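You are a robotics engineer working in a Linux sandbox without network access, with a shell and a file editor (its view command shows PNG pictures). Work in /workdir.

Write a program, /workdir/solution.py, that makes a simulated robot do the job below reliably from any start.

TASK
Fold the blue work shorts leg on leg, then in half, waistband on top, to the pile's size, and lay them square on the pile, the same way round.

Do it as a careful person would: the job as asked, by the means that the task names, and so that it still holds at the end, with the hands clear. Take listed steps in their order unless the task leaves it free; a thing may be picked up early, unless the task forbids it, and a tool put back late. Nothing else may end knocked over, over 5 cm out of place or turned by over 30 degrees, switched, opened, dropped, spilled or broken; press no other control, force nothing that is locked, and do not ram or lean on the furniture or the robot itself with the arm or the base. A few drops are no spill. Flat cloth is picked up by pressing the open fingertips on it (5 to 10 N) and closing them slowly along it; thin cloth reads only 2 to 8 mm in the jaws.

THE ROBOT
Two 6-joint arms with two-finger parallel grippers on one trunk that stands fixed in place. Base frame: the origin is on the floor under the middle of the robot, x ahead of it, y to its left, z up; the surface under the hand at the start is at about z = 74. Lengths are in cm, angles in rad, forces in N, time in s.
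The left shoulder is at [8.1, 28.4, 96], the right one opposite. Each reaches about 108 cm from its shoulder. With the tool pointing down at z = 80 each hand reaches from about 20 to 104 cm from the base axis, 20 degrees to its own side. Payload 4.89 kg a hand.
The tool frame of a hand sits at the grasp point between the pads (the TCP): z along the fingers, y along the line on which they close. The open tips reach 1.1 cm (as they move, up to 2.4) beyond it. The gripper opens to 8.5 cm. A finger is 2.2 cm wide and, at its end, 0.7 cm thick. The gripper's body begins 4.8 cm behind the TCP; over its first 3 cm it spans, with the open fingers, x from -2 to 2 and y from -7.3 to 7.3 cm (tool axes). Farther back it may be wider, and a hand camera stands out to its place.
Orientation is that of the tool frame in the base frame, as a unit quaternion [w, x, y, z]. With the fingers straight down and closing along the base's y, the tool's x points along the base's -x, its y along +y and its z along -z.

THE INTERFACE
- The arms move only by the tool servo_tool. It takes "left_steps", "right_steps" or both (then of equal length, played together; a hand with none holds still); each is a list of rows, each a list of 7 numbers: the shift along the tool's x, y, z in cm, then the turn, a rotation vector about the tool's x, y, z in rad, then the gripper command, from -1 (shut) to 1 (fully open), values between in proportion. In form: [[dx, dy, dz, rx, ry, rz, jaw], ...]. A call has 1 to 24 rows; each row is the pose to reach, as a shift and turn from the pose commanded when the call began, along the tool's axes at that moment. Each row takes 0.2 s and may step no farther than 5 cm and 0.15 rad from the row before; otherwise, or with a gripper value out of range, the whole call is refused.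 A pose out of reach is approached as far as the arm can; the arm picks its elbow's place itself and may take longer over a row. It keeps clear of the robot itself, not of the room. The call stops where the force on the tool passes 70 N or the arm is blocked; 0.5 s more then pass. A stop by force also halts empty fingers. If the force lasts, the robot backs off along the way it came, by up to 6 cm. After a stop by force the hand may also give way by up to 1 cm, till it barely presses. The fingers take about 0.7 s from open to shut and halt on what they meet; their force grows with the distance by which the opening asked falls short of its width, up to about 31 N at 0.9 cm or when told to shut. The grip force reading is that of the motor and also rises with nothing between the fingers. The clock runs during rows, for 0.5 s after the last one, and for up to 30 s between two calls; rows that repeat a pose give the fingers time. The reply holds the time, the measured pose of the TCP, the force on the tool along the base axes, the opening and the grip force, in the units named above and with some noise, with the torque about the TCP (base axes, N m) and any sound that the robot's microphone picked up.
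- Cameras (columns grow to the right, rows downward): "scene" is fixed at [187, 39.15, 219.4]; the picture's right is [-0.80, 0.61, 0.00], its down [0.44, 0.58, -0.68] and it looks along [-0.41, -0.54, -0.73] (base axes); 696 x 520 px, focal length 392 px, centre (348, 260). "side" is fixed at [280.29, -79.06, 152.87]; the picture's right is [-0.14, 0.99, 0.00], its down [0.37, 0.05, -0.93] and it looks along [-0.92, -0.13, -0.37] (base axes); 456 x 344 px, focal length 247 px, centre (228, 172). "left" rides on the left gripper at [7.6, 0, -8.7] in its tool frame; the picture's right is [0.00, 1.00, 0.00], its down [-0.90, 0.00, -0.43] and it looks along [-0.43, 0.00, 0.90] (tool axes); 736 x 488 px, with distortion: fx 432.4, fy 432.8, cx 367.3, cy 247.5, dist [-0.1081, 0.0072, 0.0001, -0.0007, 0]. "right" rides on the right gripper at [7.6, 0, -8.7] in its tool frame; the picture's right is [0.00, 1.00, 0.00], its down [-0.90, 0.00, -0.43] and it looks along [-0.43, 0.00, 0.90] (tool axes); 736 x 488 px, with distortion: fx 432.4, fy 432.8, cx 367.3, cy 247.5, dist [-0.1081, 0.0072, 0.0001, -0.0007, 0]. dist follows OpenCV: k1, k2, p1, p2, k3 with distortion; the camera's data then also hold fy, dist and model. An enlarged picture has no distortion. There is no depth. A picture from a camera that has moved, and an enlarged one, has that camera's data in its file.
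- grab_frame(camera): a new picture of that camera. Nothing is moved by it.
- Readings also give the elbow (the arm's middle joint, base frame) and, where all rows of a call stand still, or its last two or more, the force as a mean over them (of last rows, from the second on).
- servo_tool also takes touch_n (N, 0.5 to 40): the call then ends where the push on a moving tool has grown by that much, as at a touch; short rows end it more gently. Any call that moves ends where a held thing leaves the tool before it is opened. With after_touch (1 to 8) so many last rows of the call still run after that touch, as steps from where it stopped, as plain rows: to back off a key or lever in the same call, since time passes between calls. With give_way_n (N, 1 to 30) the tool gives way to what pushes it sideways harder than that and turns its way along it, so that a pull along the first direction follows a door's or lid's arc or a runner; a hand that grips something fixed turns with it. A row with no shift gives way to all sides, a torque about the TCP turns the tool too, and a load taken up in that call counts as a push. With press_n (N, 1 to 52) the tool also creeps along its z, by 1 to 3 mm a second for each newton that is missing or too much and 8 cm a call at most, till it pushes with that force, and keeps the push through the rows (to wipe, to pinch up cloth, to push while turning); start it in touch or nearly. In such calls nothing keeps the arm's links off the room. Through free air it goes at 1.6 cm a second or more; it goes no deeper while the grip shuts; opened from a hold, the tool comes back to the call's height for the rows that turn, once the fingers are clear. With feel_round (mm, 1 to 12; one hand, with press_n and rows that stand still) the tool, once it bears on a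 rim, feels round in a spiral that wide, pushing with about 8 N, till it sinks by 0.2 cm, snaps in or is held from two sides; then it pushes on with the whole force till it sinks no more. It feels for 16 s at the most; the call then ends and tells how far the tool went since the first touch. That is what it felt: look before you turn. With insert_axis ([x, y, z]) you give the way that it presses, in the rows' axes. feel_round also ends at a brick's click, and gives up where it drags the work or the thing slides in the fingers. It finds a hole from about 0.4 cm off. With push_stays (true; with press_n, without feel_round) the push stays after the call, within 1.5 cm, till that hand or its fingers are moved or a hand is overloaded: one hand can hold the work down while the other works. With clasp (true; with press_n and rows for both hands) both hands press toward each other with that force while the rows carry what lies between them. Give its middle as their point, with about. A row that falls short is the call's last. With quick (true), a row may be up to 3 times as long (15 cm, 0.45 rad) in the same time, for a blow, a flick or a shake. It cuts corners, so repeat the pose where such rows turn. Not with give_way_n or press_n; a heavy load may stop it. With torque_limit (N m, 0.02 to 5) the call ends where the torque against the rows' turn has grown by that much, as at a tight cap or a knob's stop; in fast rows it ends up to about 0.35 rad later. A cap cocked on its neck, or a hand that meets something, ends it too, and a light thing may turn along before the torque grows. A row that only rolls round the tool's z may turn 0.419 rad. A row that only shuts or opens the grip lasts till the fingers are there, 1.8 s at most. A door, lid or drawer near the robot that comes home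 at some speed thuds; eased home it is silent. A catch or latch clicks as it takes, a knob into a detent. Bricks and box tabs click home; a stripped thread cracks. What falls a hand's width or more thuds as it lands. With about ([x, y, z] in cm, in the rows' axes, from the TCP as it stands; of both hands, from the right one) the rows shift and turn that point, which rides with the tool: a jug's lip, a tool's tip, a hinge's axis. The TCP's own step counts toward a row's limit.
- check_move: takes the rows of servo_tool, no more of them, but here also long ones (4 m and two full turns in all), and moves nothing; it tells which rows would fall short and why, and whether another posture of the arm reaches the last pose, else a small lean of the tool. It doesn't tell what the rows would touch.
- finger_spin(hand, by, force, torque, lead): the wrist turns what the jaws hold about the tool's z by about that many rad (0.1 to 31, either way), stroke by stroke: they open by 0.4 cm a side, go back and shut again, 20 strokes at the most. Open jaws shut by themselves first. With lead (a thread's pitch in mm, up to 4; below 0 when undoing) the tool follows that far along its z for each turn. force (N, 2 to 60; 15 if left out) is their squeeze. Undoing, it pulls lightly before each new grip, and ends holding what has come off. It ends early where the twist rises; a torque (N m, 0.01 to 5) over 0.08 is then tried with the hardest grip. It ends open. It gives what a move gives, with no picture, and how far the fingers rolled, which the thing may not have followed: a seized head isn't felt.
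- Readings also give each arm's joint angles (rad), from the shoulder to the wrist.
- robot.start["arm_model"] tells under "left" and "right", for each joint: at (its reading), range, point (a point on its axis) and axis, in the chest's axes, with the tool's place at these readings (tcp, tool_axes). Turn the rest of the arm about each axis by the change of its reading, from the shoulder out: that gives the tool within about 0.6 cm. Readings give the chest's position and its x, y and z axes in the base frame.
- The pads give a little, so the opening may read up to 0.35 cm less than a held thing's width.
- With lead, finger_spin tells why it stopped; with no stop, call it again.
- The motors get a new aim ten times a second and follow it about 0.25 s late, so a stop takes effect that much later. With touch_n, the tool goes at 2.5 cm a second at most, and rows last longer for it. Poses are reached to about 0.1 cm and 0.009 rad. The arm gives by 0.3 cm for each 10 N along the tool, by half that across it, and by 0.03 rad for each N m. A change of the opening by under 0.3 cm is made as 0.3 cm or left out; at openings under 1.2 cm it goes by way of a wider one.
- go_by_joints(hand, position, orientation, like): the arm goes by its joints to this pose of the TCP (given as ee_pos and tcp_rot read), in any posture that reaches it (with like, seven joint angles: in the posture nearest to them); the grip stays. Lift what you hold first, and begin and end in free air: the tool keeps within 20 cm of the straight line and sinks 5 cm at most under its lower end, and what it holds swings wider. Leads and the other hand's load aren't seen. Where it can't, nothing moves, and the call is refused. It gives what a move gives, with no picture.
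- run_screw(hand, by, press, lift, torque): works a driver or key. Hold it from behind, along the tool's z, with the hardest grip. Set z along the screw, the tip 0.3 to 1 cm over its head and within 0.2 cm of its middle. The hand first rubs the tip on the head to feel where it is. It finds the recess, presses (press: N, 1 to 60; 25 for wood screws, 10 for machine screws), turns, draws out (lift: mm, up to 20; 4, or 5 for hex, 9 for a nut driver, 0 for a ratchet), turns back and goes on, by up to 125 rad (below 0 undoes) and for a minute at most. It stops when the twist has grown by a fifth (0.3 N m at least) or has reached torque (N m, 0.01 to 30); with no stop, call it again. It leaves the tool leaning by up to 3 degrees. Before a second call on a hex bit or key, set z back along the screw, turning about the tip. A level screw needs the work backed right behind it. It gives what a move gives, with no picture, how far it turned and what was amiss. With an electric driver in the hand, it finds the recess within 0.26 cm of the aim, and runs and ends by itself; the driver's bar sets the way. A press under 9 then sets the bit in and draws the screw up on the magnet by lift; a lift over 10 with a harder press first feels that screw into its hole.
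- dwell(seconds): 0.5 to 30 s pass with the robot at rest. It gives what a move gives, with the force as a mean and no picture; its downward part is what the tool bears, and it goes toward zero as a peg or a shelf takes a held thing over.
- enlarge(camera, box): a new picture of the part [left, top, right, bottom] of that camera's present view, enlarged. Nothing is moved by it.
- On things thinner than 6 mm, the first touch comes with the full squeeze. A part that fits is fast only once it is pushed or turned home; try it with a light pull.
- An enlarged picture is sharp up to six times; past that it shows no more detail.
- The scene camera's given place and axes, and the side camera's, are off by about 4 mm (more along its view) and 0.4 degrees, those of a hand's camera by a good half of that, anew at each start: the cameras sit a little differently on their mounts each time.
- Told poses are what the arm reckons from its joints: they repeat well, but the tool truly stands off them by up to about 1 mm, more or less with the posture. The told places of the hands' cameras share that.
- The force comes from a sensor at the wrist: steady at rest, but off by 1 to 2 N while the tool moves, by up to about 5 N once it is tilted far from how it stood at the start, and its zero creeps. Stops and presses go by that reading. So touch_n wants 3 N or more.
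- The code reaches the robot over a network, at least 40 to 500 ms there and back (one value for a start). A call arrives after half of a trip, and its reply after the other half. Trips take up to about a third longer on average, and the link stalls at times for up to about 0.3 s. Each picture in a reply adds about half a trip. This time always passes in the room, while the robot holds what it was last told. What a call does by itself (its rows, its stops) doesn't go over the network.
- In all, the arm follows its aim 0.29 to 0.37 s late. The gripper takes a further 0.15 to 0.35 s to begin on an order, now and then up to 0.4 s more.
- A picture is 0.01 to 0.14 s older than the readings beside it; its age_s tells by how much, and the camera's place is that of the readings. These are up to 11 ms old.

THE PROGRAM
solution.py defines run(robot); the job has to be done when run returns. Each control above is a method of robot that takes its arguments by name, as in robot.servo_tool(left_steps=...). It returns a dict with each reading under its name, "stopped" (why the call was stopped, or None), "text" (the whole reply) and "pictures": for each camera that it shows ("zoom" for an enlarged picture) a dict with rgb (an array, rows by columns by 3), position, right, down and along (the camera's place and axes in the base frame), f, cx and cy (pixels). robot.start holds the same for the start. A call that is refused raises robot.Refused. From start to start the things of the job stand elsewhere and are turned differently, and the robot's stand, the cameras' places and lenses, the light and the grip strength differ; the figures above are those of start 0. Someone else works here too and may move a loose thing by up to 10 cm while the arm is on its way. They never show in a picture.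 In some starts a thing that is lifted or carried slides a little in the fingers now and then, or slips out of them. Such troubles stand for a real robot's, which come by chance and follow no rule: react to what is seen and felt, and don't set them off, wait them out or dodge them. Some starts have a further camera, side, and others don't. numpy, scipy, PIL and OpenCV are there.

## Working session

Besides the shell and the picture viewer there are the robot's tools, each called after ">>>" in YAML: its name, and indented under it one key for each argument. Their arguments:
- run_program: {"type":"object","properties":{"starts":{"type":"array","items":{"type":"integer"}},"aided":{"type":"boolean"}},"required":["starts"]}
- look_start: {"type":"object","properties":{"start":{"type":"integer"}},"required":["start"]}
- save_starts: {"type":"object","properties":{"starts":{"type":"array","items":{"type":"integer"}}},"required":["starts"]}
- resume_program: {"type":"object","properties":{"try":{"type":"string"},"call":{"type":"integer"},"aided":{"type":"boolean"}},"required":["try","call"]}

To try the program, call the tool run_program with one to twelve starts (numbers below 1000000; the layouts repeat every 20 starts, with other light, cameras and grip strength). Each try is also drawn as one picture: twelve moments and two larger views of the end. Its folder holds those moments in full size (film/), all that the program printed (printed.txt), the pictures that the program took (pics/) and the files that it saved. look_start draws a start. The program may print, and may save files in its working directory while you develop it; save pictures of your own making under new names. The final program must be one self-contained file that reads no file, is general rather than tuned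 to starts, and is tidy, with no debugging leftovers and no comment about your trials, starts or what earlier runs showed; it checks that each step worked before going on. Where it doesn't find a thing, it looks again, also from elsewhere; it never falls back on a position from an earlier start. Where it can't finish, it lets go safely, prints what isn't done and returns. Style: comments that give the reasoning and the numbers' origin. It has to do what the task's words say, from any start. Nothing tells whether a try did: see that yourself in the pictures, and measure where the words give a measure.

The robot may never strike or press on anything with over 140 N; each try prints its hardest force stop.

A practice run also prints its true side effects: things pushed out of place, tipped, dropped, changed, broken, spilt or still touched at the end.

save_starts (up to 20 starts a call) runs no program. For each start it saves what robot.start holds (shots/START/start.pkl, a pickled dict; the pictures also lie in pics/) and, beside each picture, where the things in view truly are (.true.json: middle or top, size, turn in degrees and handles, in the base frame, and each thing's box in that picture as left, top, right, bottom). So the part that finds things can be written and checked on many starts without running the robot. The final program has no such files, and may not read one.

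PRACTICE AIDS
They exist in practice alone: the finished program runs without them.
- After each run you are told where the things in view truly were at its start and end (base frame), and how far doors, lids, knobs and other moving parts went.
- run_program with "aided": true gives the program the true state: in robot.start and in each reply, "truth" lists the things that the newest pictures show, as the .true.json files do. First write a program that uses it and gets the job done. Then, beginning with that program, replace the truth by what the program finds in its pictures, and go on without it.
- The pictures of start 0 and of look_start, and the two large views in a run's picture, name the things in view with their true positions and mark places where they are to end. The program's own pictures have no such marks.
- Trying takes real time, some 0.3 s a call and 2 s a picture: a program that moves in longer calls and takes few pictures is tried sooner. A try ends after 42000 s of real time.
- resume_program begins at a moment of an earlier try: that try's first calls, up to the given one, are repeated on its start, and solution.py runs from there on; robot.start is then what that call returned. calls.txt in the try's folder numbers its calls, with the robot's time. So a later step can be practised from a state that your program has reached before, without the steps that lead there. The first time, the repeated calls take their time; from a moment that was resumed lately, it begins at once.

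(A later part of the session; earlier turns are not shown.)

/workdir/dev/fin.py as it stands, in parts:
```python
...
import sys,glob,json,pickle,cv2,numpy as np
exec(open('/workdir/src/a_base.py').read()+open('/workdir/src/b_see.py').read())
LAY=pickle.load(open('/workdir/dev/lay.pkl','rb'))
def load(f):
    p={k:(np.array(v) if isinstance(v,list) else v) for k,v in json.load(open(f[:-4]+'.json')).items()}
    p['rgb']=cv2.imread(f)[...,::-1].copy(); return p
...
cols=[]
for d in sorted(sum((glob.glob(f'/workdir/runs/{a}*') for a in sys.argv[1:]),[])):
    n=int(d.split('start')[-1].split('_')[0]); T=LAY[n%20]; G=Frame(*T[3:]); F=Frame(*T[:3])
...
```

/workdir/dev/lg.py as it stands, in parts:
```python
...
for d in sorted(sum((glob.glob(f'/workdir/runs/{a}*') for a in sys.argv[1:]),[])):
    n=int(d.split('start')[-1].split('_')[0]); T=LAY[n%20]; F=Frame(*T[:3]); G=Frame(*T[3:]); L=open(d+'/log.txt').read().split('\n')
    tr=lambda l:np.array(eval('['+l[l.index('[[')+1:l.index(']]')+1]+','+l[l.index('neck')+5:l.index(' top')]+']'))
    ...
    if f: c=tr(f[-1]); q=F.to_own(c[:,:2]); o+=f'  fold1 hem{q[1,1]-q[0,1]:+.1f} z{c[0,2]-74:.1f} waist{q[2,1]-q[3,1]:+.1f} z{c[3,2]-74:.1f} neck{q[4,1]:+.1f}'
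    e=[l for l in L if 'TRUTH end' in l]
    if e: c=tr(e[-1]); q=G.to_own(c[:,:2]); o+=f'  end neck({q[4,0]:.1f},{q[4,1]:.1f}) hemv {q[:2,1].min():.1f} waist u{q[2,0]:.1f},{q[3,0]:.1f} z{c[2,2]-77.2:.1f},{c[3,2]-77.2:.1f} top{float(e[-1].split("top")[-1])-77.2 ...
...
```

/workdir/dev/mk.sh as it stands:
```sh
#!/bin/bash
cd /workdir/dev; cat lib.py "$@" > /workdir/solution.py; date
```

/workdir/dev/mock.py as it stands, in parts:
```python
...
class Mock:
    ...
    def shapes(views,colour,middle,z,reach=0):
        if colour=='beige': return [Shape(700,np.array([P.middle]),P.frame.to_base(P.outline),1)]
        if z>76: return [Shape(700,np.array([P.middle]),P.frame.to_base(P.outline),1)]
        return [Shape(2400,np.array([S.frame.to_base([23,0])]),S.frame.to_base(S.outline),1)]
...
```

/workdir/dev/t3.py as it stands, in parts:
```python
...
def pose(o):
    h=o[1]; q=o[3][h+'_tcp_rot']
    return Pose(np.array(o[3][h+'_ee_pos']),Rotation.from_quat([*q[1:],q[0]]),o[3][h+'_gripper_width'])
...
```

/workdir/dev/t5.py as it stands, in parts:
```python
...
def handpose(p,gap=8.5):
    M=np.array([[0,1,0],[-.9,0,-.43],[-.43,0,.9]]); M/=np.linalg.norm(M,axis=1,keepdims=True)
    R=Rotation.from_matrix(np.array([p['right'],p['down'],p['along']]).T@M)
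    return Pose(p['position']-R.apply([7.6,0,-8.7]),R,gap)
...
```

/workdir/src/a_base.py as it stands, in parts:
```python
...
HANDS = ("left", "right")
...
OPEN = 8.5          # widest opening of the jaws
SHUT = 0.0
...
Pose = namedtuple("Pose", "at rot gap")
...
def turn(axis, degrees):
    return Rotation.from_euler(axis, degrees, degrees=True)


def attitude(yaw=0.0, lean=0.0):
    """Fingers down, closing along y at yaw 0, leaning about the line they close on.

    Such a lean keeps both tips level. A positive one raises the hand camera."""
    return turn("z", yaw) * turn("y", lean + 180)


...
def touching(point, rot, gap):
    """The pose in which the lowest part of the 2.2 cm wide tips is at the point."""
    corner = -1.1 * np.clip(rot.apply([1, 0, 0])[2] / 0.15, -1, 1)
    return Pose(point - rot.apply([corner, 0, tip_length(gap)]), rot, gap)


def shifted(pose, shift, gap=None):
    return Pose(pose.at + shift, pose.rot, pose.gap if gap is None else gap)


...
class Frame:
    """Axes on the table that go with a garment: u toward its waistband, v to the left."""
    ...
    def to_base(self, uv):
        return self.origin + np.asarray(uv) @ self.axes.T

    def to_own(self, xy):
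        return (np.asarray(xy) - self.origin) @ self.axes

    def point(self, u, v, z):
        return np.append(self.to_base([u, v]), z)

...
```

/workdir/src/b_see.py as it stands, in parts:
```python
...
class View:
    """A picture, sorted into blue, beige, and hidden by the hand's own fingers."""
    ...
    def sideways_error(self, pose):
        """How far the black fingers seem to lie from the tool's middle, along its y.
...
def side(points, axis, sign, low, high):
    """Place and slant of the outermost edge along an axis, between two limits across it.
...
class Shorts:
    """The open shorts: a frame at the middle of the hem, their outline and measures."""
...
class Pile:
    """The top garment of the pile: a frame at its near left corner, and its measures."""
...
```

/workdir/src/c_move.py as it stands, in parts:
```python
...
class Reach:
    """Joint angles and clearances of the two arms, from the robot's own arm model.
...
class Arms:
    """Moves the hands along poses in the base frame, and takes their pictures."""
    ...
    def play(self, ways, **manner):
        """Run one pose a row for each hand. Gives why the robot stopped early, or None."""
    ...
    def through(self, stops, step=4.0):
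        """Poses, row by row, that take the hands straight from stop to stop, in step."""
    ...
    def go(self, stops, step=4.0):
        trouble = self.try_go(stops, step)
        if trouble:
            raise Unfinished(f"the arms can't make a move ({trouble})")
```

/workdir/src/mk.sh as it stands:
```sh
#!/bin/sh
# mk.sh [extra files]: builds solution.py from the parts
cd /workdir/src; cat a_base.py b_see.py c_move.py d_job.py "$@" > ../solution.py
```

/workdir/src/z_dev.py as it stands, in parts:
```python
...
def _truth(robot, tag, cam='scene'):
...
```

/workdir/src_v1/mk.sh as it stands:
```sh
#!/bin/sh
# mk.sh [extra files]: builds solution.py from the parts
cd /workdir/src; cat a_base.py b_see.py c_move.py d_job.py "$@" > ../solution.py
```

View /workdir/dev/b.png

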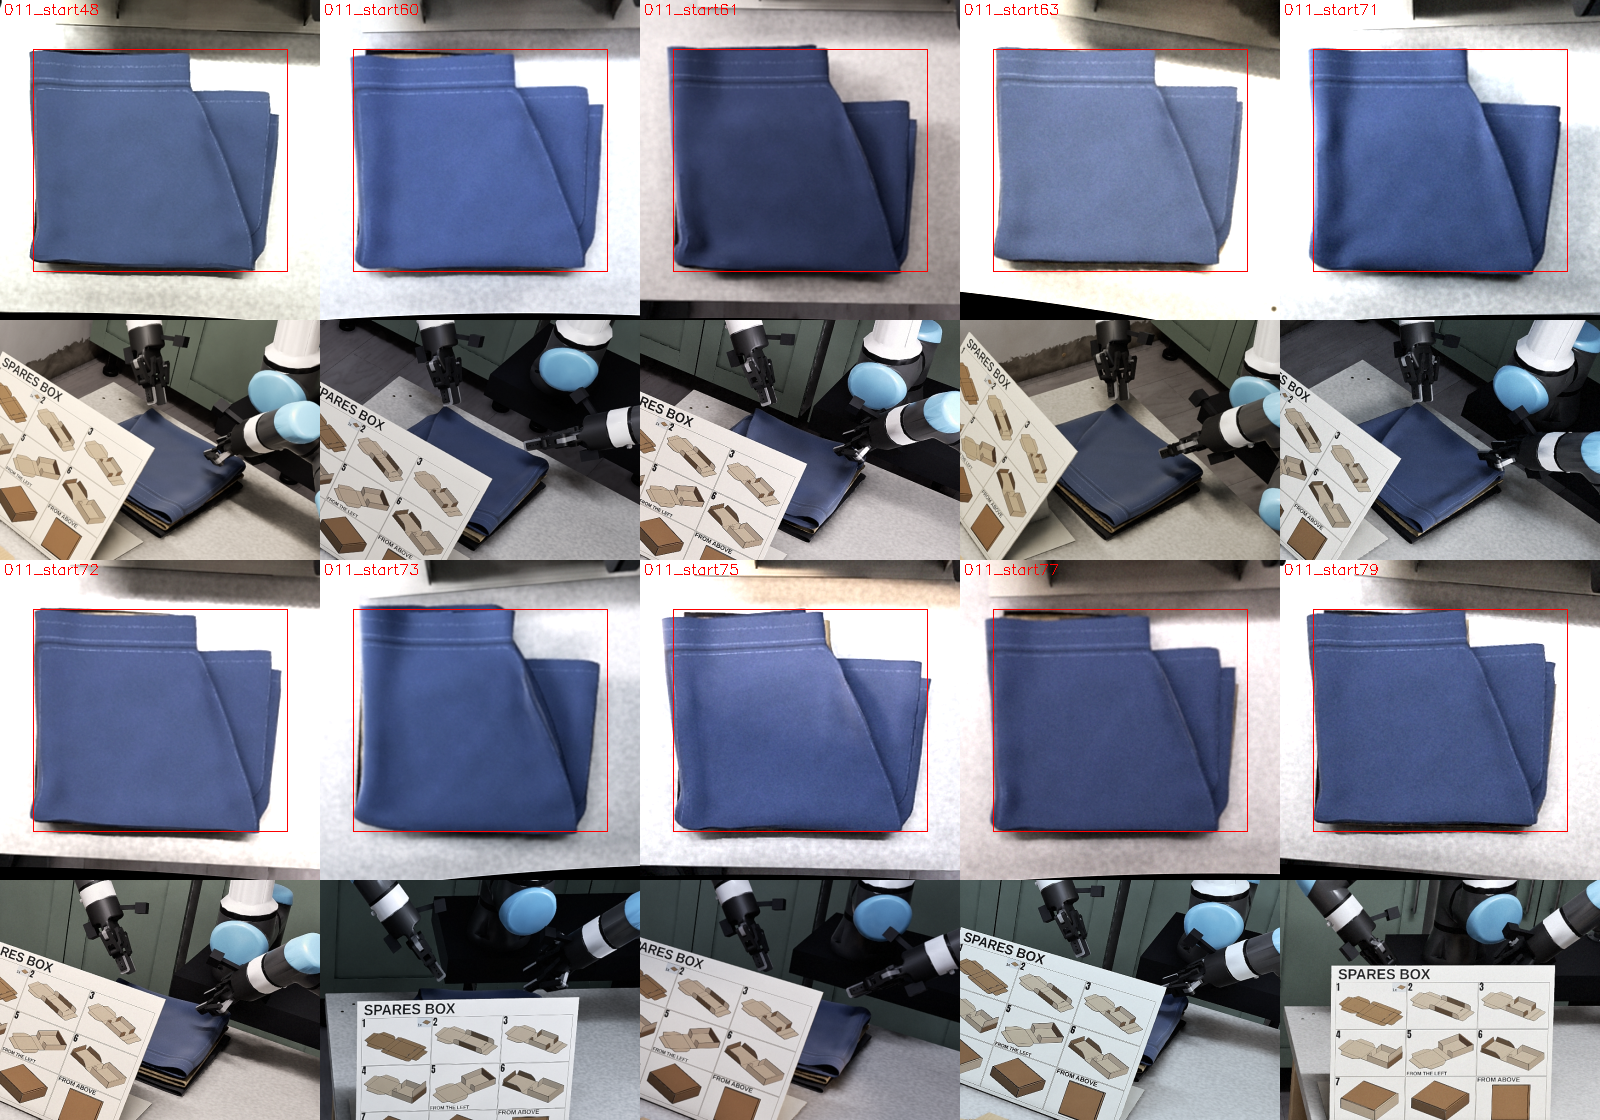

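```bash
cd /workdir && cat > dev/t8.py <<'E'
import sys,glob,re,pickle,numpy as np
exec(open('/workdir/src/a_base.py').read()); LAY=pickle.load(open('/workdir/dev/lay.pkl','rb'))
tr=lambda l:np.array(eval('['+l[l.index('[[')+1:l.index(']]')+1]+','+l[l.index('neck')+5:l.index(' top')]+']'))
def hands(l): return [(np.array(eval(a)),np.array(eval(f)),float(w)) for a,f,w in re.findall(r'\| (\[.*?\]) F=(\[.*?\]) w=([\d.]+)',l)]
for d in sorted(sum((glob.glob(f'/workdir/runs/{a}*') for a in sys.argv[1:]),[])):
    n=int(d.split('start')[-1].split('_')[0]); T=LAY[n%20]; F=Frame(*T[:3]); G=Frame(*T[3:]); L=open(d+'/log.txt').read().split('\n')
    p=[l for l in L if l.startswith('[pinch')]
    if len(p)<2: continue
    H=hands(p[-1]); pr=hands([l for l in L if l.startswith('[press')][-1]); u=[F.to_own(h[0][:2])[0] for h in H]
    c=tr([l for l in L if 'TRUTH end' in l][-1]); q=G.to_own(c[:,:2]); lift=tr([l for l in L if 'TRUTH carry' in l][0]); z=hands([l for l in L if l.startswith('[carry')][0])[0][0][2]
    e=hands([l for l in L if l.startswith('[carry')][-1]); ue=[G.to_own(h[0][:2])[0] for h in e]
    print(n,f'grasp u {u[0]:.1f} {u[1]:.1f} Fx {H[0][1][0]:+.1f} {H[1][1][0]:+.1f} w {H[0][2]:.2f} {H[1][2]:.2f}->{e[0][2]:.2f} {e[1][2]:.2f} hang',np.round(z-lift[:,2],1),f'tcp end {ue[0]:.1f} {ue[1]:.1f} hem u {q[0,0]:.1f} {q[1,0]:.1f} waist {q[2,0]:.1f} {q[3,0]:.1f} {q[4,0]:.1f}',re.search(r'L[\d.]+',L[0]).group(), [l for l in L if l.startswith('choose')][1][7:60])
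E
python3 dev/t8.py 010 011
```

```text
42 grasp u 21.5 21.6 Fx +2.9 +1.0 w 1.06 1.06->0.53 0.72 hang [20.4 23.1 27.6 25.5 26.3] tcp end -10.2 -11.7 hem u 6.8 8.8 waist 14.4 13.3 13.7 L47.5 {'left': (40, -5, 0), 'right': (40, 25, 4)} 2.5 cpu 0
46 grasp u 21.7 21.7 Fx +2.0 +1.3 w 1.08 0.72->0.87 0.69 hang [20.2 23.  27.  25.5 25.5] tcp end -10.3 -11.8 hem u 5.5 8.5 waist 13.3 13.0 13.1 L47.5 {'left': (50, -5, 0), 'right': (40, 25, 4)} 1.6 cpu 0
56 grasp u 22.2 22.1 Fx -1.9 -1.0 w 0.66 0.77->0.63 0.73 hang [20.7 23.3 27.  25.6 24.3] tcp end -9.6 -11.7 hem u 7.2 9.1 waist 13.6 13.2 12.7 L47.8 {'left': (40, -20, 0), 'right': (40, 25, 4)} 0.8 cpu 
58 grasp u 22.0 22.1 Fx +2.2 -0.5 w 0.49 0.99->0.43 0.93 hang [20.4 21.6 26.4 26.1 25.3] tcp end -11.1 -11.8 hem u 5.9 7.0 waist 12.5 13.2 12.3 L48.0 {'left': (40, 10, 0), 'right': (40, 25, 4)} 2.5 cpu 0
48 grasp u 21.9 21.9 Fx +0.1 -1.0 w 0.75 1.05->0.69 0.72 hang [20.1 23.  26.9 25.5 25.2] tcp end -9.4 -11.5 hem u 6.0 8.8 waist 13.7 13.3 13.5 L47.4 {'left': (40, -20, 0), 'right': (40, 25, 4)} 2.1 cpu 
60 grasp u 21.9 22.2 Fx -0.1 +1.7 w 0.82 0.75->0.75 0.71 hang [20.7 23.3 27.  25.5 24.3] tcp end -11.3 -11.5 hem u 7.0 9.2 waist 13.6 13.2 12.7 L47.8 {'left': (50, 25, 4), 'right': (40, 25, 4)} 2.5 cpu 0
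61 grasp u 21.0 21.1 Fx -0.3 -0.5 w 1.12 0.60->0.56 0.56 hang [19.5 21.7 28.8 26.3 26. ] tcp end -10.0 -12.1 hem u 5.4 7.8 waist 15.1 14.1 14.2 L47.6 {'left': (40, -20, 0), 'right': (40, 25, 4)} 1.0 cpu 
63 grasp u 22.0 22.0 Fx -0.9 -1.0 w 0.65 0.75->0.65 0.71 hang [21.  22.9 26.8 25.9 25.8] tcp end -10.4 -11.4 hem u 7.2 9.0 waist 13.7 13.5 13.7 L47.3 {'left': (40, 10, 0), 'right': (40, 25, 4)} 2.1 cpu 0
71 grasp u 21.3 21.3 Fx +0.9 -3.3 w 1.19 0.92->1.16 0.73 hang [20.  21.3 27.9 26.7 25.3] tcp end -10.0 -11.7 hem u 5.2 6.9 waist 14.2 13.9 13.8 L47.5 {'left': (50, -5, 4), 'right': (40, 25, 4)} 2.5 cpu 0
72 grasp u 21.7 22.1 Fx +0.1 -0.2 w 0.66 0.73->0.63 0.66 hang [20.9 23.2 27.  25.5 25.6] tcp end -9.3 -11.2 hem u 6.0 8.5 waist 13.2 12.8 13.4 L47.6 {'left': (40, -20, 0), 'right': (40, 25, 4)} 1.2 cpu 
73 grasp u 21.0 21.0 Fx -2.4 -1.4 w 1.03 0.76->0.91 0.72 hang [20.2 21.8 28.8 25.9 26.1] tcp end -9.7 -11.7 hem u 5.9 7.4 waist 14.5 13.8 14.3 L47.1 {'left': (40, -20, 4), 'right': (40, 25, 4)} 2.5 cpu 
75 grasp u 21.4 21.4 Fx +3.7 -0.8 w 0.72 0.84->0.68 0.76 hang [18.1 21.4 27.7 26.2 24.9] tcp end -11.5 -11.6 hem u 5.4 7.6 waist 14.5 13.8 12.8 L47.6 {'left': (50, 25, 4), 'right': (40, 25, 4)} 2.5 cpu 0
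77 grasp u 21.6 21.7 Fx -0.6 +2.3 w 0.81 0.68->0.75 0.65 hang [21.  23.2 26.9 25.  24.5] tcp end -10.2 -11.7 hem u 6.9 9.2 waist 13.6 13.0 12.6 L47.7 {'left': (50, -5, 0), 'right': (40, 25, 4)} 2.5 cpu 0
79 grasp u 21.8 22.0 Fx +0.9 -0.7 w 0.78 0.78->0.68 0.71 hang [21.  23.3 27.  25.3 25.4] tcp end -9.3 -11.4 hem u 7.3 9.8 waist 14.1 13.7 13.2 L47.3 {'left': (40, -20, 0), 'right': (40, 25, 4)} 1.1 cpu 
```

View /workdir/runs/011_start73/film.png

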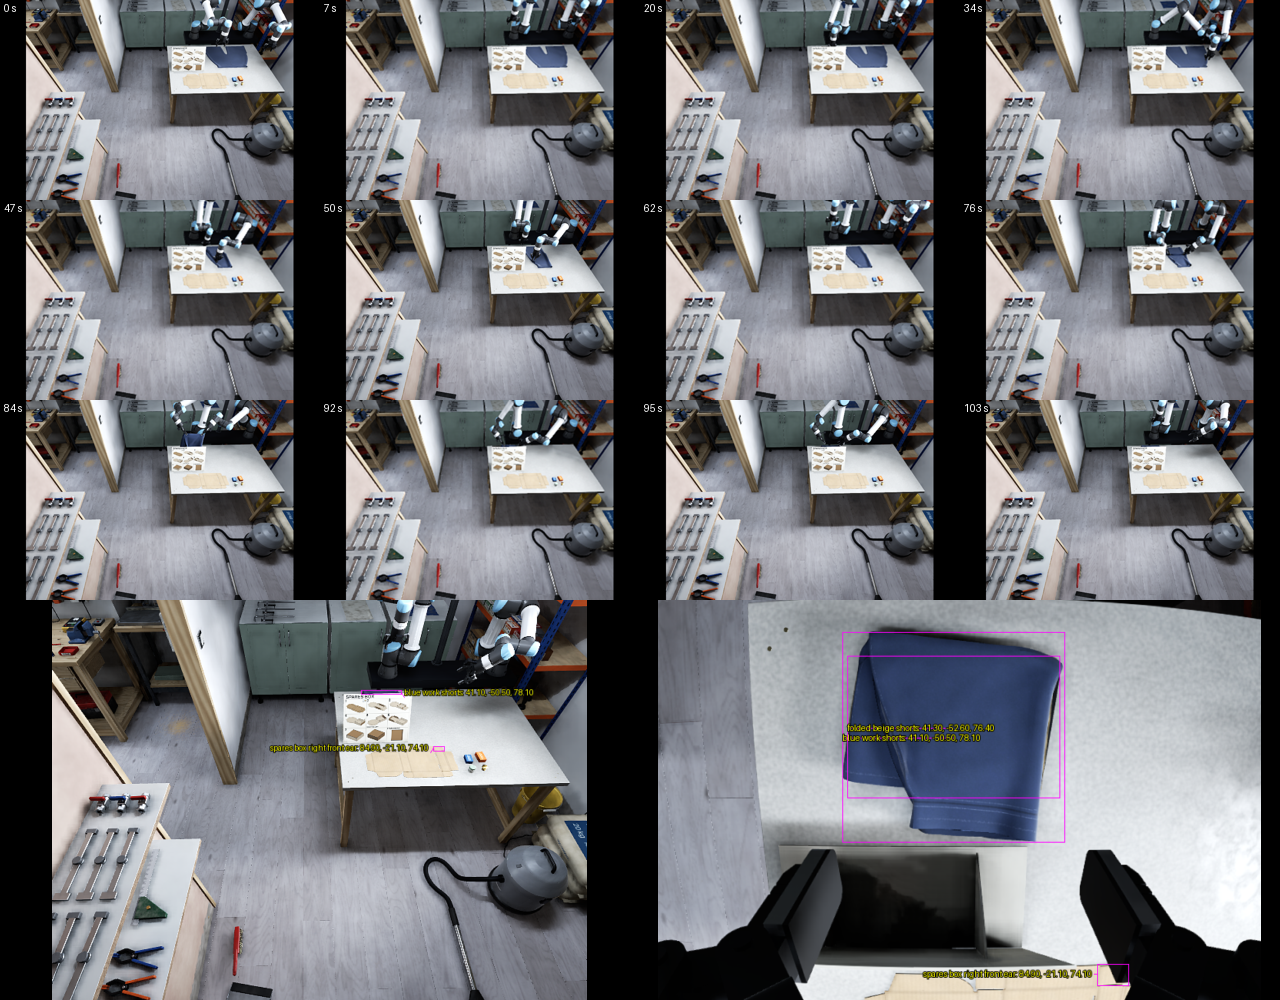

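```bash
cd /workdir && cat > dev/t9.py <<'E'
exec(open('/workdir/dev/t5.py').read().split("if __name__")[0]); exec(open('/workdir/src/d_job.py').read())
R=[]
def cal(p,gap,e):
    P=handpose(p,gap); return View({**p,'position':p['position']-P.rot.apply([0,e,0])},P)
for d in sorted(sum((glob.glob(f'/workdir/runs/{a}*') for a in sys.argv[1:]),[])):
    n=int(d.split('start')[-1].split('_')[0]); T=LAY[n%20]; F=Frame(*T[:3]); G=Frame(*T[3:])
    P={h:[load(f) for f in sorted(glob.glob(d+f'/pics/*_{h}.png'))[1:]] for h in HANDS}
    E={h:View(P[h][0]).sideways_error(handpose(P[h][0])) for h in HANDS}
    c=[p for p in P['right'][2:] if p['position'][2]>120 and abs(F.to_own(p['position'][:2])[1]+12)<4]
    hv={h:[p for p in P[h] if 87<handpose(p).at[2]<92] for h in HANDS}
    if not c or not hv['left']: continue
    S=Shorts(shapes([cal(P[h][0],8.5,E[h]) for h in HANDS],'blue',F.to_base([24,0]),74.5)[0]); s0=F.to_own(S.frame.origin)[0]
    r=F.to_own(shapes([cal(c[0],8.5,E['right'])],'blue',F.to_base([24,-15]),75)[0].rim)
    row=[s0,s0+S.length,side(r,0,-1,-28,-6)[0],side(r,0,1,-18,-9)[0]]
    for h in HANDS:
        r=F.to_own(shapes([cal(hv[h][0],6,E[h])],'blue',F.to_base([24,-15]),75,35)[0].rim); row+=[side(r[r[:,0]<4],0,-1,-24,-8)[0],side(r[r[:,0]>44],0,1,-18,-9)[0] if (r[:,0]>44).sum()>9 else np.nan]
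    s=[s for s in shapes([cal(p,8.5,E['right']) for p in P['right'][2:4]],'beige',T[3:5],76.65,30) if s.area<1100][0]; K=Pile(s,77.15); o=G.to_own(K.frame.origin); row+=[o[0],o[0]+K.length,o[1],K.frame.yaw-T[5]]
    print(n,np.round(row,2)); R.append(row)
R=np.array(R); print(np.nanmean(R,0).round(2)); print(np.nanstd(R,0).round(2))
E
python3 dev/t9.py 010 011
```

```text
42 [  0.1   47.6    0.1   47.45   0.49    nan   0.12    nan -13.65  13.44
  15.79  -0.37]
46 [ -0.16  47.34   0.13  47.77   0.63    nan   0.33    nan -13.72  13.54
  15.66  -0.48]
56 [ -0.09  47.7    0.15  47.42   0.45    nan   0.49  47.38 -13.61  13.49
  15.58  -0.33]
58 [ -0.29  47.72  -0.    47.33   0.07    nan   0.49    nan -13.81  13.35
  15.47  -0.35]
48 [  0.08  47.48   0.28  47.55   0.33    nan   0.68    nan -13.41  13.62
  15.81  -0.67]
60 [ 3.000e-02  4.774e+01  3.000e-01  4.809e+01  4.500e-01        nan
  2.600e-01  4.801e+01 -1.354e+01  1.368e+01  1.545e+01 -6.000e-01]
61 [ -0.19  47.45  -0.55  47.3    0.4     nan  -0.15    nan -14.15  13.22
  15.76  -0.05]
63 [  0.49  47.75   0.82  47.9    0.58    nan   0.64  47.45 -13.22  13.99
  15.49  -0.58]
71 [-3.000e-02  4.750e+01  8.000e-02  4.755e+01  4.700e-01        nan
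  4.400e-01        nan -1.355e+01  1.371e+01  1.577e+01 -8.000e-01]
72 [  0.29  47.85   0.61  48.41   0.86    nan   0.48    nan -13.5   13.78
  15.5    0.34]
73 [  0.15  47.3   -0.11  47.35   0.61    nan   0.12    nan -13.73  13.34
  15.39  -0.5 ]
75 [-2.000e-01  4.740e+01  1.000e-02  4.757e+01  6.200e-01        nan
  2.800e-01        nan -1.380e+01  1.339e+01  1.532e+01  4.000e-02]
77 [  0.11  47.81  -0.07  47.63   0.13    nan  -0.19    nan -13.63  13.48
  15.52  -0.48]
79 [-2.000e-02  4.729e+01  3.800e-01  4.758e+01  6.000e-01        nan
  6.700e-01  4.742e+01 -1.335e+01  1.358e+01  1.546e+01 -6.000e-01]
[ 2.000e-02  4.757e+01  1.500e-01  4.764e+01  4.800e-01        nan
  3.300e-01  4.756e+01 -1.362e+01  1.354e+01  1.557e+01 -3.900e-01]
[0.2  0.19 0.32 0.3  0.2   nan 0.27 0.26 0.22 0.19 0.15 0.3 ]/workdir/dev/t9.py:19: RuntimeWarning: Mean of empty slice
  R=np.array(R); print(np.nanmean(R,0).round(2)); print(np.nanstd(R,0).round(2))
numpy/lib/_nanfunctions_impl.py:2015: RuntimeWarning: Degrees of freedom <= 0 for slice.
  var = nanvar(a, axis=axis, dtype=dtype, out=out, ddof=ddof,
```

```bash
cd /workdir && tail -14 runs/011_start72/calls.txt | cut -c1-150; cat > src/x_pat.py <<'E'


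def run(robot):
    import pickle
    arms = Arms(robot) if 'arm_model' in robot.start else None
    if arms is None:
        Reach.__init__ = lambda s, st: None
        arms = Arms(robot)
    for h in HANDS: arms.pose[h] = arms.pose[h]._replace(gap=3.5)
    G = Frame(39.3, -52.0, 3.0); top = 77.2
    start = dict(arms.pose)
    def side_view(tag):
        l, r = arms.pose['left'], arms.pose['right']
        arms.go({'left': [shifted(l, [10, 6, 5]), Pose(G.point(3, 38, 86), G.rot * turn('z', -20) * turn('x', -45) * attitude(-90, 0), OPEN)],
                 'right': [shifted(r, [6, 0, 6]), shifted(r, [10, 0, 20], OPEN)]})
        robot.grab_frame(camera='left'); _truth(robot, tag, 'right')
    def back():
        arms.go({h: [shifted(start[h], [10, 3, 8]), start[h]] for h in HANDS})
    _truth(robot, 'before')
    side_view('before'); back()
    for u, vs, f in ((-11.5, (13.5, -9.5), 8), (-12.8, (14.5, -10.5), 8)):
        P = {h: touching(G.point(u, v, top + 5), start[h].rot, SHUT) for h, v in zip(HANDS, vs)}
        arms.go({h: [P[h]] for h in HANDS}, 2)
        arms.play(arms.through({h: [shifted(P[h], [0, 0, -4.2])] for h in HANDS}, .6))
        arms.play(arms.through({h: [P[h]] for h in HANDS}, 1))
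        _truth(robot, f'pat {u}')
    arms.go({h: [start[h]] for h in HANDS})
    side_view('after')
E
src/mk.sh z_dev.py x_pat.py; python3 -c "import solution"
```

```text
49 89.1 s grab_frame
50 89.5 s grab_frame
51 92.7 s servo_tool
52 93.0 s grab_frame
53 98.2 s servo_tool
54 98.4 s grab_frame
55 98.8 s enlarge
56 101.2 s servo_tool
57 101.4 s grab_frame
58 101.8 s enlarge
59 105.2 s servo_tool
60 108.9 s servo_tool
61 109.1 s grab_frame
62 109.6 s grab_frame
```

>>> resume_program:
  try: "011_start72"
  call: 56
  aided: true

```text
start 72: the program crashed; ended at 105 s after 3 calls; force stops 0; side effects: none; picture: runs/012_start72/film.png
truly, at the start (base frame, cm): blue work shorts middle [48.8, 0.0, 74.3], its own corners (two of the hem, then the upper outer ends) [[25.0, 31.7, 74.7], [25.0, -31.7, 74.7], [73.0, -19.8, 74.7], [72.9, 19.5, 75.1]], the middle of its top edge [73.0, 0.0, 74.2], 100% lying open; spares box leaflet middle [69.0, -60.0, 87.3], turned 90.0 degrees; spares box right side middle [84.9, -32.8, 74.1], turned to 0.0 degrees (shut 90.0, open 0.0); spares box right front ear middle [85.0, -21.1, 74.1], turned to -0.0 degrees (shut 90.0, open 0.0); folded beige shorts middle [39.3, -52.0, 76.4], turned -87.0 degrees; spares box right back ear middle [85.0, -44.3, 74.1], turned to 0.0 degrees (shut 90.0, open 0.0); folded black shorts middle [38.6, -52.0, 74.8], turned -89.0 degrees
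truly, at the end (base frame, cm): blue work shorts middle [37.9, -49.8, 78.1], its own corners (two of the hem, then the upper outer ends) [[46.1, -67.1, 77.0], [48.5, -65.6, 77.4], [52.6, -54.0, 77.4], [52.3, -55.8, 78.4]], the middle of its top edge [51.9, -36.3, 79.2], 31% lying open; folded beige shorts middle [39.3, -52.0, 76.4], turned -87.0 degrees; folded black shorts middle [38.6, -52.0, 74.8], turned -89.0 degrees; spares box leaflet middle [69.0, -60.0, 87.3], turned 90.0 degrees; spares box right side middle [84.9, -32.8, 74.1], turned to 0.0 degrees (shut 90.0, open 0.0)
truly, parts that move: spares box right side turns from 90 (shut) to 0 (open) degrees: 0 at the start, 0 to 0 on the way, 0 at the end; spares box right front ear turns from 90 (shut) to 0 (open) degrees: -0 at the start, -0 to -0 on the way, -0 at the end; spares box right back ear turns from 90 (shut) to 0 (open) degrees: 0 at the start, 0 to 0 on the way, 0 at the end; spares box front wall turns from 90 (shut) to 0 (open) degrees: -0 at the start, -0 to -0 on the way, -0 at the end; spares box wall top turns from 90 (shut) to 0 (open) degrees: -0 at the start, -0 to -0 on the way, -0 at the end; spares box inner wall turns from 90 (shut) to 0 (open) degrees: 0 at the start, 0 to 0 on the way, 0 at the end; spares box back wall turns from 90 (shut) to 0 (open) degrees: -0 at the start, -0 to -0 on the way, -0 at the end; spares box right lid wing turns from 90 (shut) to 0 (open) degrees: 0 at the start, 0 to 0 on the way, 0 at the end
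Traceback (most recent call last):
  File "solution.py", line 1034, in run
    side_view('before'); back()
    ~~~~~~~~~^^^^^^^^^^
  File "solution.py", line 1028, in side_view
    arms.go({'left': [shifted(l, [10, 6, 5]), Pose(G.point(3, 38, 86), G.rot * turn('z', -20) * turn('x', -45) * attitude(-90, 0), OPEN)],
    ~~~~~~~^^^^^^^^^^^^^^^^^^^^^^^^^^^^^^^^^^^^^^^^^^^^^^^^^^^^^^^^^^^^^^^^^^^^^^^^^^^^^^^^^^^^^^^^^^^^^^^^^^^^^^^^^^^^^^^^^^^^^^^^^^^^^^^
  File "solution.py", line 472, in go
    trouble = self.try_go(stops, step)
  File "solution.py", line 467, in try_go
    stopped = self.play(self.through(stops, step))
  File "solution.py", line 973, in _play2
    r = _play(self, ways, **m); l = self.reading
  File "solution.py", line 438, in play
    reply = self.robot.servo_tool(
Refused: row 1 steps farther than a row can; nothing moved
```

```bash
cd /workdir && sed -i "s/Pose(G.point(3, 38, 86), G.rot \* turn('z', -20) \* turn('x', -45) \* attitude(-90, 0), OPEN)/Pose(G.point(2, 40, 84), G.rot * attitude(80, 75), OPEN)/" src/x_pat.py && src/mk.sh z_dev.py x_pat.py; python3 -c "import solution"
```

```text
(no output)
```

>>> resume_program:
  try: "011_start72"
  call: 56
  aided: true

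```text
start 72: the program ran to its end; ended at 126 s after 17 calls; force stops 0; side effects: none; picture: runs/013_start72/film.png
truly, at the start (base frame, cm): blue work shorts middle [48.8, 0.0, 74.3], its own corners (two of the hem, then the upper outer ends) [[25.0, 31.7, 74.7], [25.0, -31.7, 74.7], [73.0, -19.8, 74.7], [72.9, 19.5, 75.1]], the middle of its top edge [73.0, 0.0, 74.2], 100% lying open; spares box leaflet middle [69.0, -60.0, 87.3], turned 90.0 degrees; spares box right side middle [84.9, -32.8, 74.1], turned to 0.0 degrees (shut 90.0, open 0.0); spares box right front ear middle [85.0, -21.1, 74.1], turned to -0.0 degrees (shut 90.0, open 0.0); folded beige shorts middle [39.3, -52.0, 76.4], turned -87.0 degrees; spares box right back ear middle [85.0, -44.3, 74.1], turned to 0.0 degrees (shut 90.0, open 0.0); folded black shorts middle [38.6, -52.0, 74.8], turned -89.0 degrees
truly, at the end (base frame, cm): blue work shorts middle [37.8, -49.8, 78.1], its own corners (two of the hem, then the upper outer ends) [[46.1, -67.1, 77.0], [48.5, -65.6, 77.4], [52.6, -54.0, 77.4], [52.2, -55.8, 78.5]], the middle of its top edge [51.9, -36.3, 79.2], 32% lying open; folded beige shorts middle [39.3, -52.0, 76.4], turned -87.0 degrees; folded black shorts middle [38.6, -52.0, 74.8], turned -89.0 degrees; spares box leaflet middle [69.0, -60.0, 87.3], turned 90.0 degrees
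truly, parts that move: spares box right side turns from 90 (shut) to 0 (open) degrees: 0 at the start, 0 to 0 on the way, 0 at the end; spares box right front ear turns from 90 (shut) to 0 (open) degrees: -0 at the start, -0 to -0 on the way, -0 at the end; spares box right back ear turns from 90 (shut) to 0 (open) degrees: 0 at the start, 0 to 0 on the way, 0 at the end
```

```bash
cd /workdir; ls runs; cat runs/013_start72/log.txt | cut -c1-400; ls runs/013_start72/pics
```

```text
002_start0
003_start1
004_start1
005_start7
006_start7
007_start20
007_start23
007_start25
007_start26
007_start29
007_start30
007_start32
007_start34
007_start35
007_start36
007_start37
007_start38
008_start1
009_start1
009_start10
009_start15
009_start5
009_start7
009_start9
010_start10
010_start42
010_start46
010_start48
010_start56
010_start58
011_start48
011_start60
011_start61
011_start63
011_start71
011_start72
011_start73
011_start75
011_start77
011_start79
012_start72
013_start72
  TRUTH before [[46.1, -67.1, 77.0], [48.5, -65.6, 77.4], [52.6, -54.0, 77.4], [52.3, -55.8, 78.4]] neck [51.9, -36.3, 79.2] top 81.3
  PILE [39.3, -52.0, 76.4] -87.0
[side_view] t=104.4  off=0.1 | [39.27, -11.99, 84.03] F=[-2.4, 3.4, -0.9] w=8.5 | [40.4, -61.68, 106.54] F=[-0.4, 0.8, -1.5] w=8.5
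  TRUTH before [[46.1, -67.1, 77.0], [48.5, -65.6, 77.4], [52.6, -54.0, 77.4], [52.3, -55.8, 78.4]] neck [51.9, -36.3, 79.2] top 81.3
  PILE [39.3, -52.0, 76.4] -87.0
[back] t=108.2  off=0.1 | [34.18, -40.04, 86.64] F=[-1.5, 2.6, -0.3] w=3.57 | [30.43, -61.64, 86.4] F=[-0.5, 0.3, -0.9] w=3.46
[run] t=110.0  off=1.2 | [29.03, -38.56, 84.94] F=[-1.9, 2.4, -0.5] w=0.0 | [27.32, -62.88, 84.47] F=[-0.5, 0.7, -0.5] w=0.0
   ! ['left hand out of reach, approached as far as the arm can: row 4 (row 4: the arm would meet the other arm; short by 1.2 cm and 0.0 rad)']
[run] t=112.5  off=0.1 | [27.96, -38.41, 80.53] F=[-1.0, 2.2, 3.6] w=0.0 | [27.26, -62.87, 80.35] F=[-0.8, 0.4, 0.7] w=0.0
[run] t=114.4  off=0.2 | [27.87, -38.31, 84.44] F=[-1.7, 2.5, -0.4] w=0.0 | [27.28, -62.78, 84.49] F=[-0.4, 0.8, -1.6] w=0.0
  TRUTH pat -11.5 [[46.1, -67.1, 77.0], [48.5, -65.6, 77.4], [52.6, -54.0, 77.4], [52.2, -55.8, 78.5]] neck [51.9, -36.3, 79.2] top 80.2
  PILE [39.3, -52.0, 76.4] -87.0
[run] t=115.8  off=0.1 | [26.59, -37.49, 84.57] F=[-1.7, 2.8, -0.4] w=0.0 | [26.02, -63.98, 84.46] F=[-1.0, 1.0, -1.5] w=0.0
[run] t=118.2  off=0.1 | [26.56, -37.41, 80.51] F=[-2.7, 2.5, 2.4] w=0.0 | [26.05, -63.88, 80.36] F=[-0.6, 0.6, -0.1] w=0.0
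[run] t=120.1  off=0.1 | [26.58, -37.4, 84.5] F=[-2.4, 3.1, -0.2] w=0.0 | [26.05, -63.91, 84.47] F=[-0.7, 1.0, -1.7] w=0.0
  TRUTH pat -12.8 [[46.1, -67.1, 77.0], [48.5, -65.6, 77.4], [52.6, -54.0, 77.4], [52.2, -55.8, 78.5]] neck [51.9, -36.3, 79.2] top 80.1
  PILE [39.3, -52.0, 76.4] -87.0
[run] t=121.9  off=0.1 | [34.23, -40.02, 86.55] F=[-2.1, 3.0, -0.6] w=3.46 | [30.35, -61.7, 86.47] F=[-1.0, 0.3, -1.4] w=3.46
[side_view] t=124.8  off=0.1 | [39.28, -11.97, 84.03] F=[-2.4, 4.1, -0.9] w=8.5 | [40.35, -61.67, 106.49] F=[-1.3, 0.3, -1.9] w=8.47
  TRUTH after [[46.1, -67.1, 77.0], [48.5, -65.6, 77.4], [52.6, -54.0, 77.4], [52.2, -55.8, 78.5]] neck [51.9, -36.3, 79.2] top 80.1
  PILE [39.3, -52.0, 76.4] -87.0
072_scene.json
072_scene.png
074_left.json
074_left.png
075_right.json
075_right.png
082_scene.json
082_scene.png
086_scene.json
086_scene.png
089_left.json
089_left.png
090_right.json
090_right.png
```

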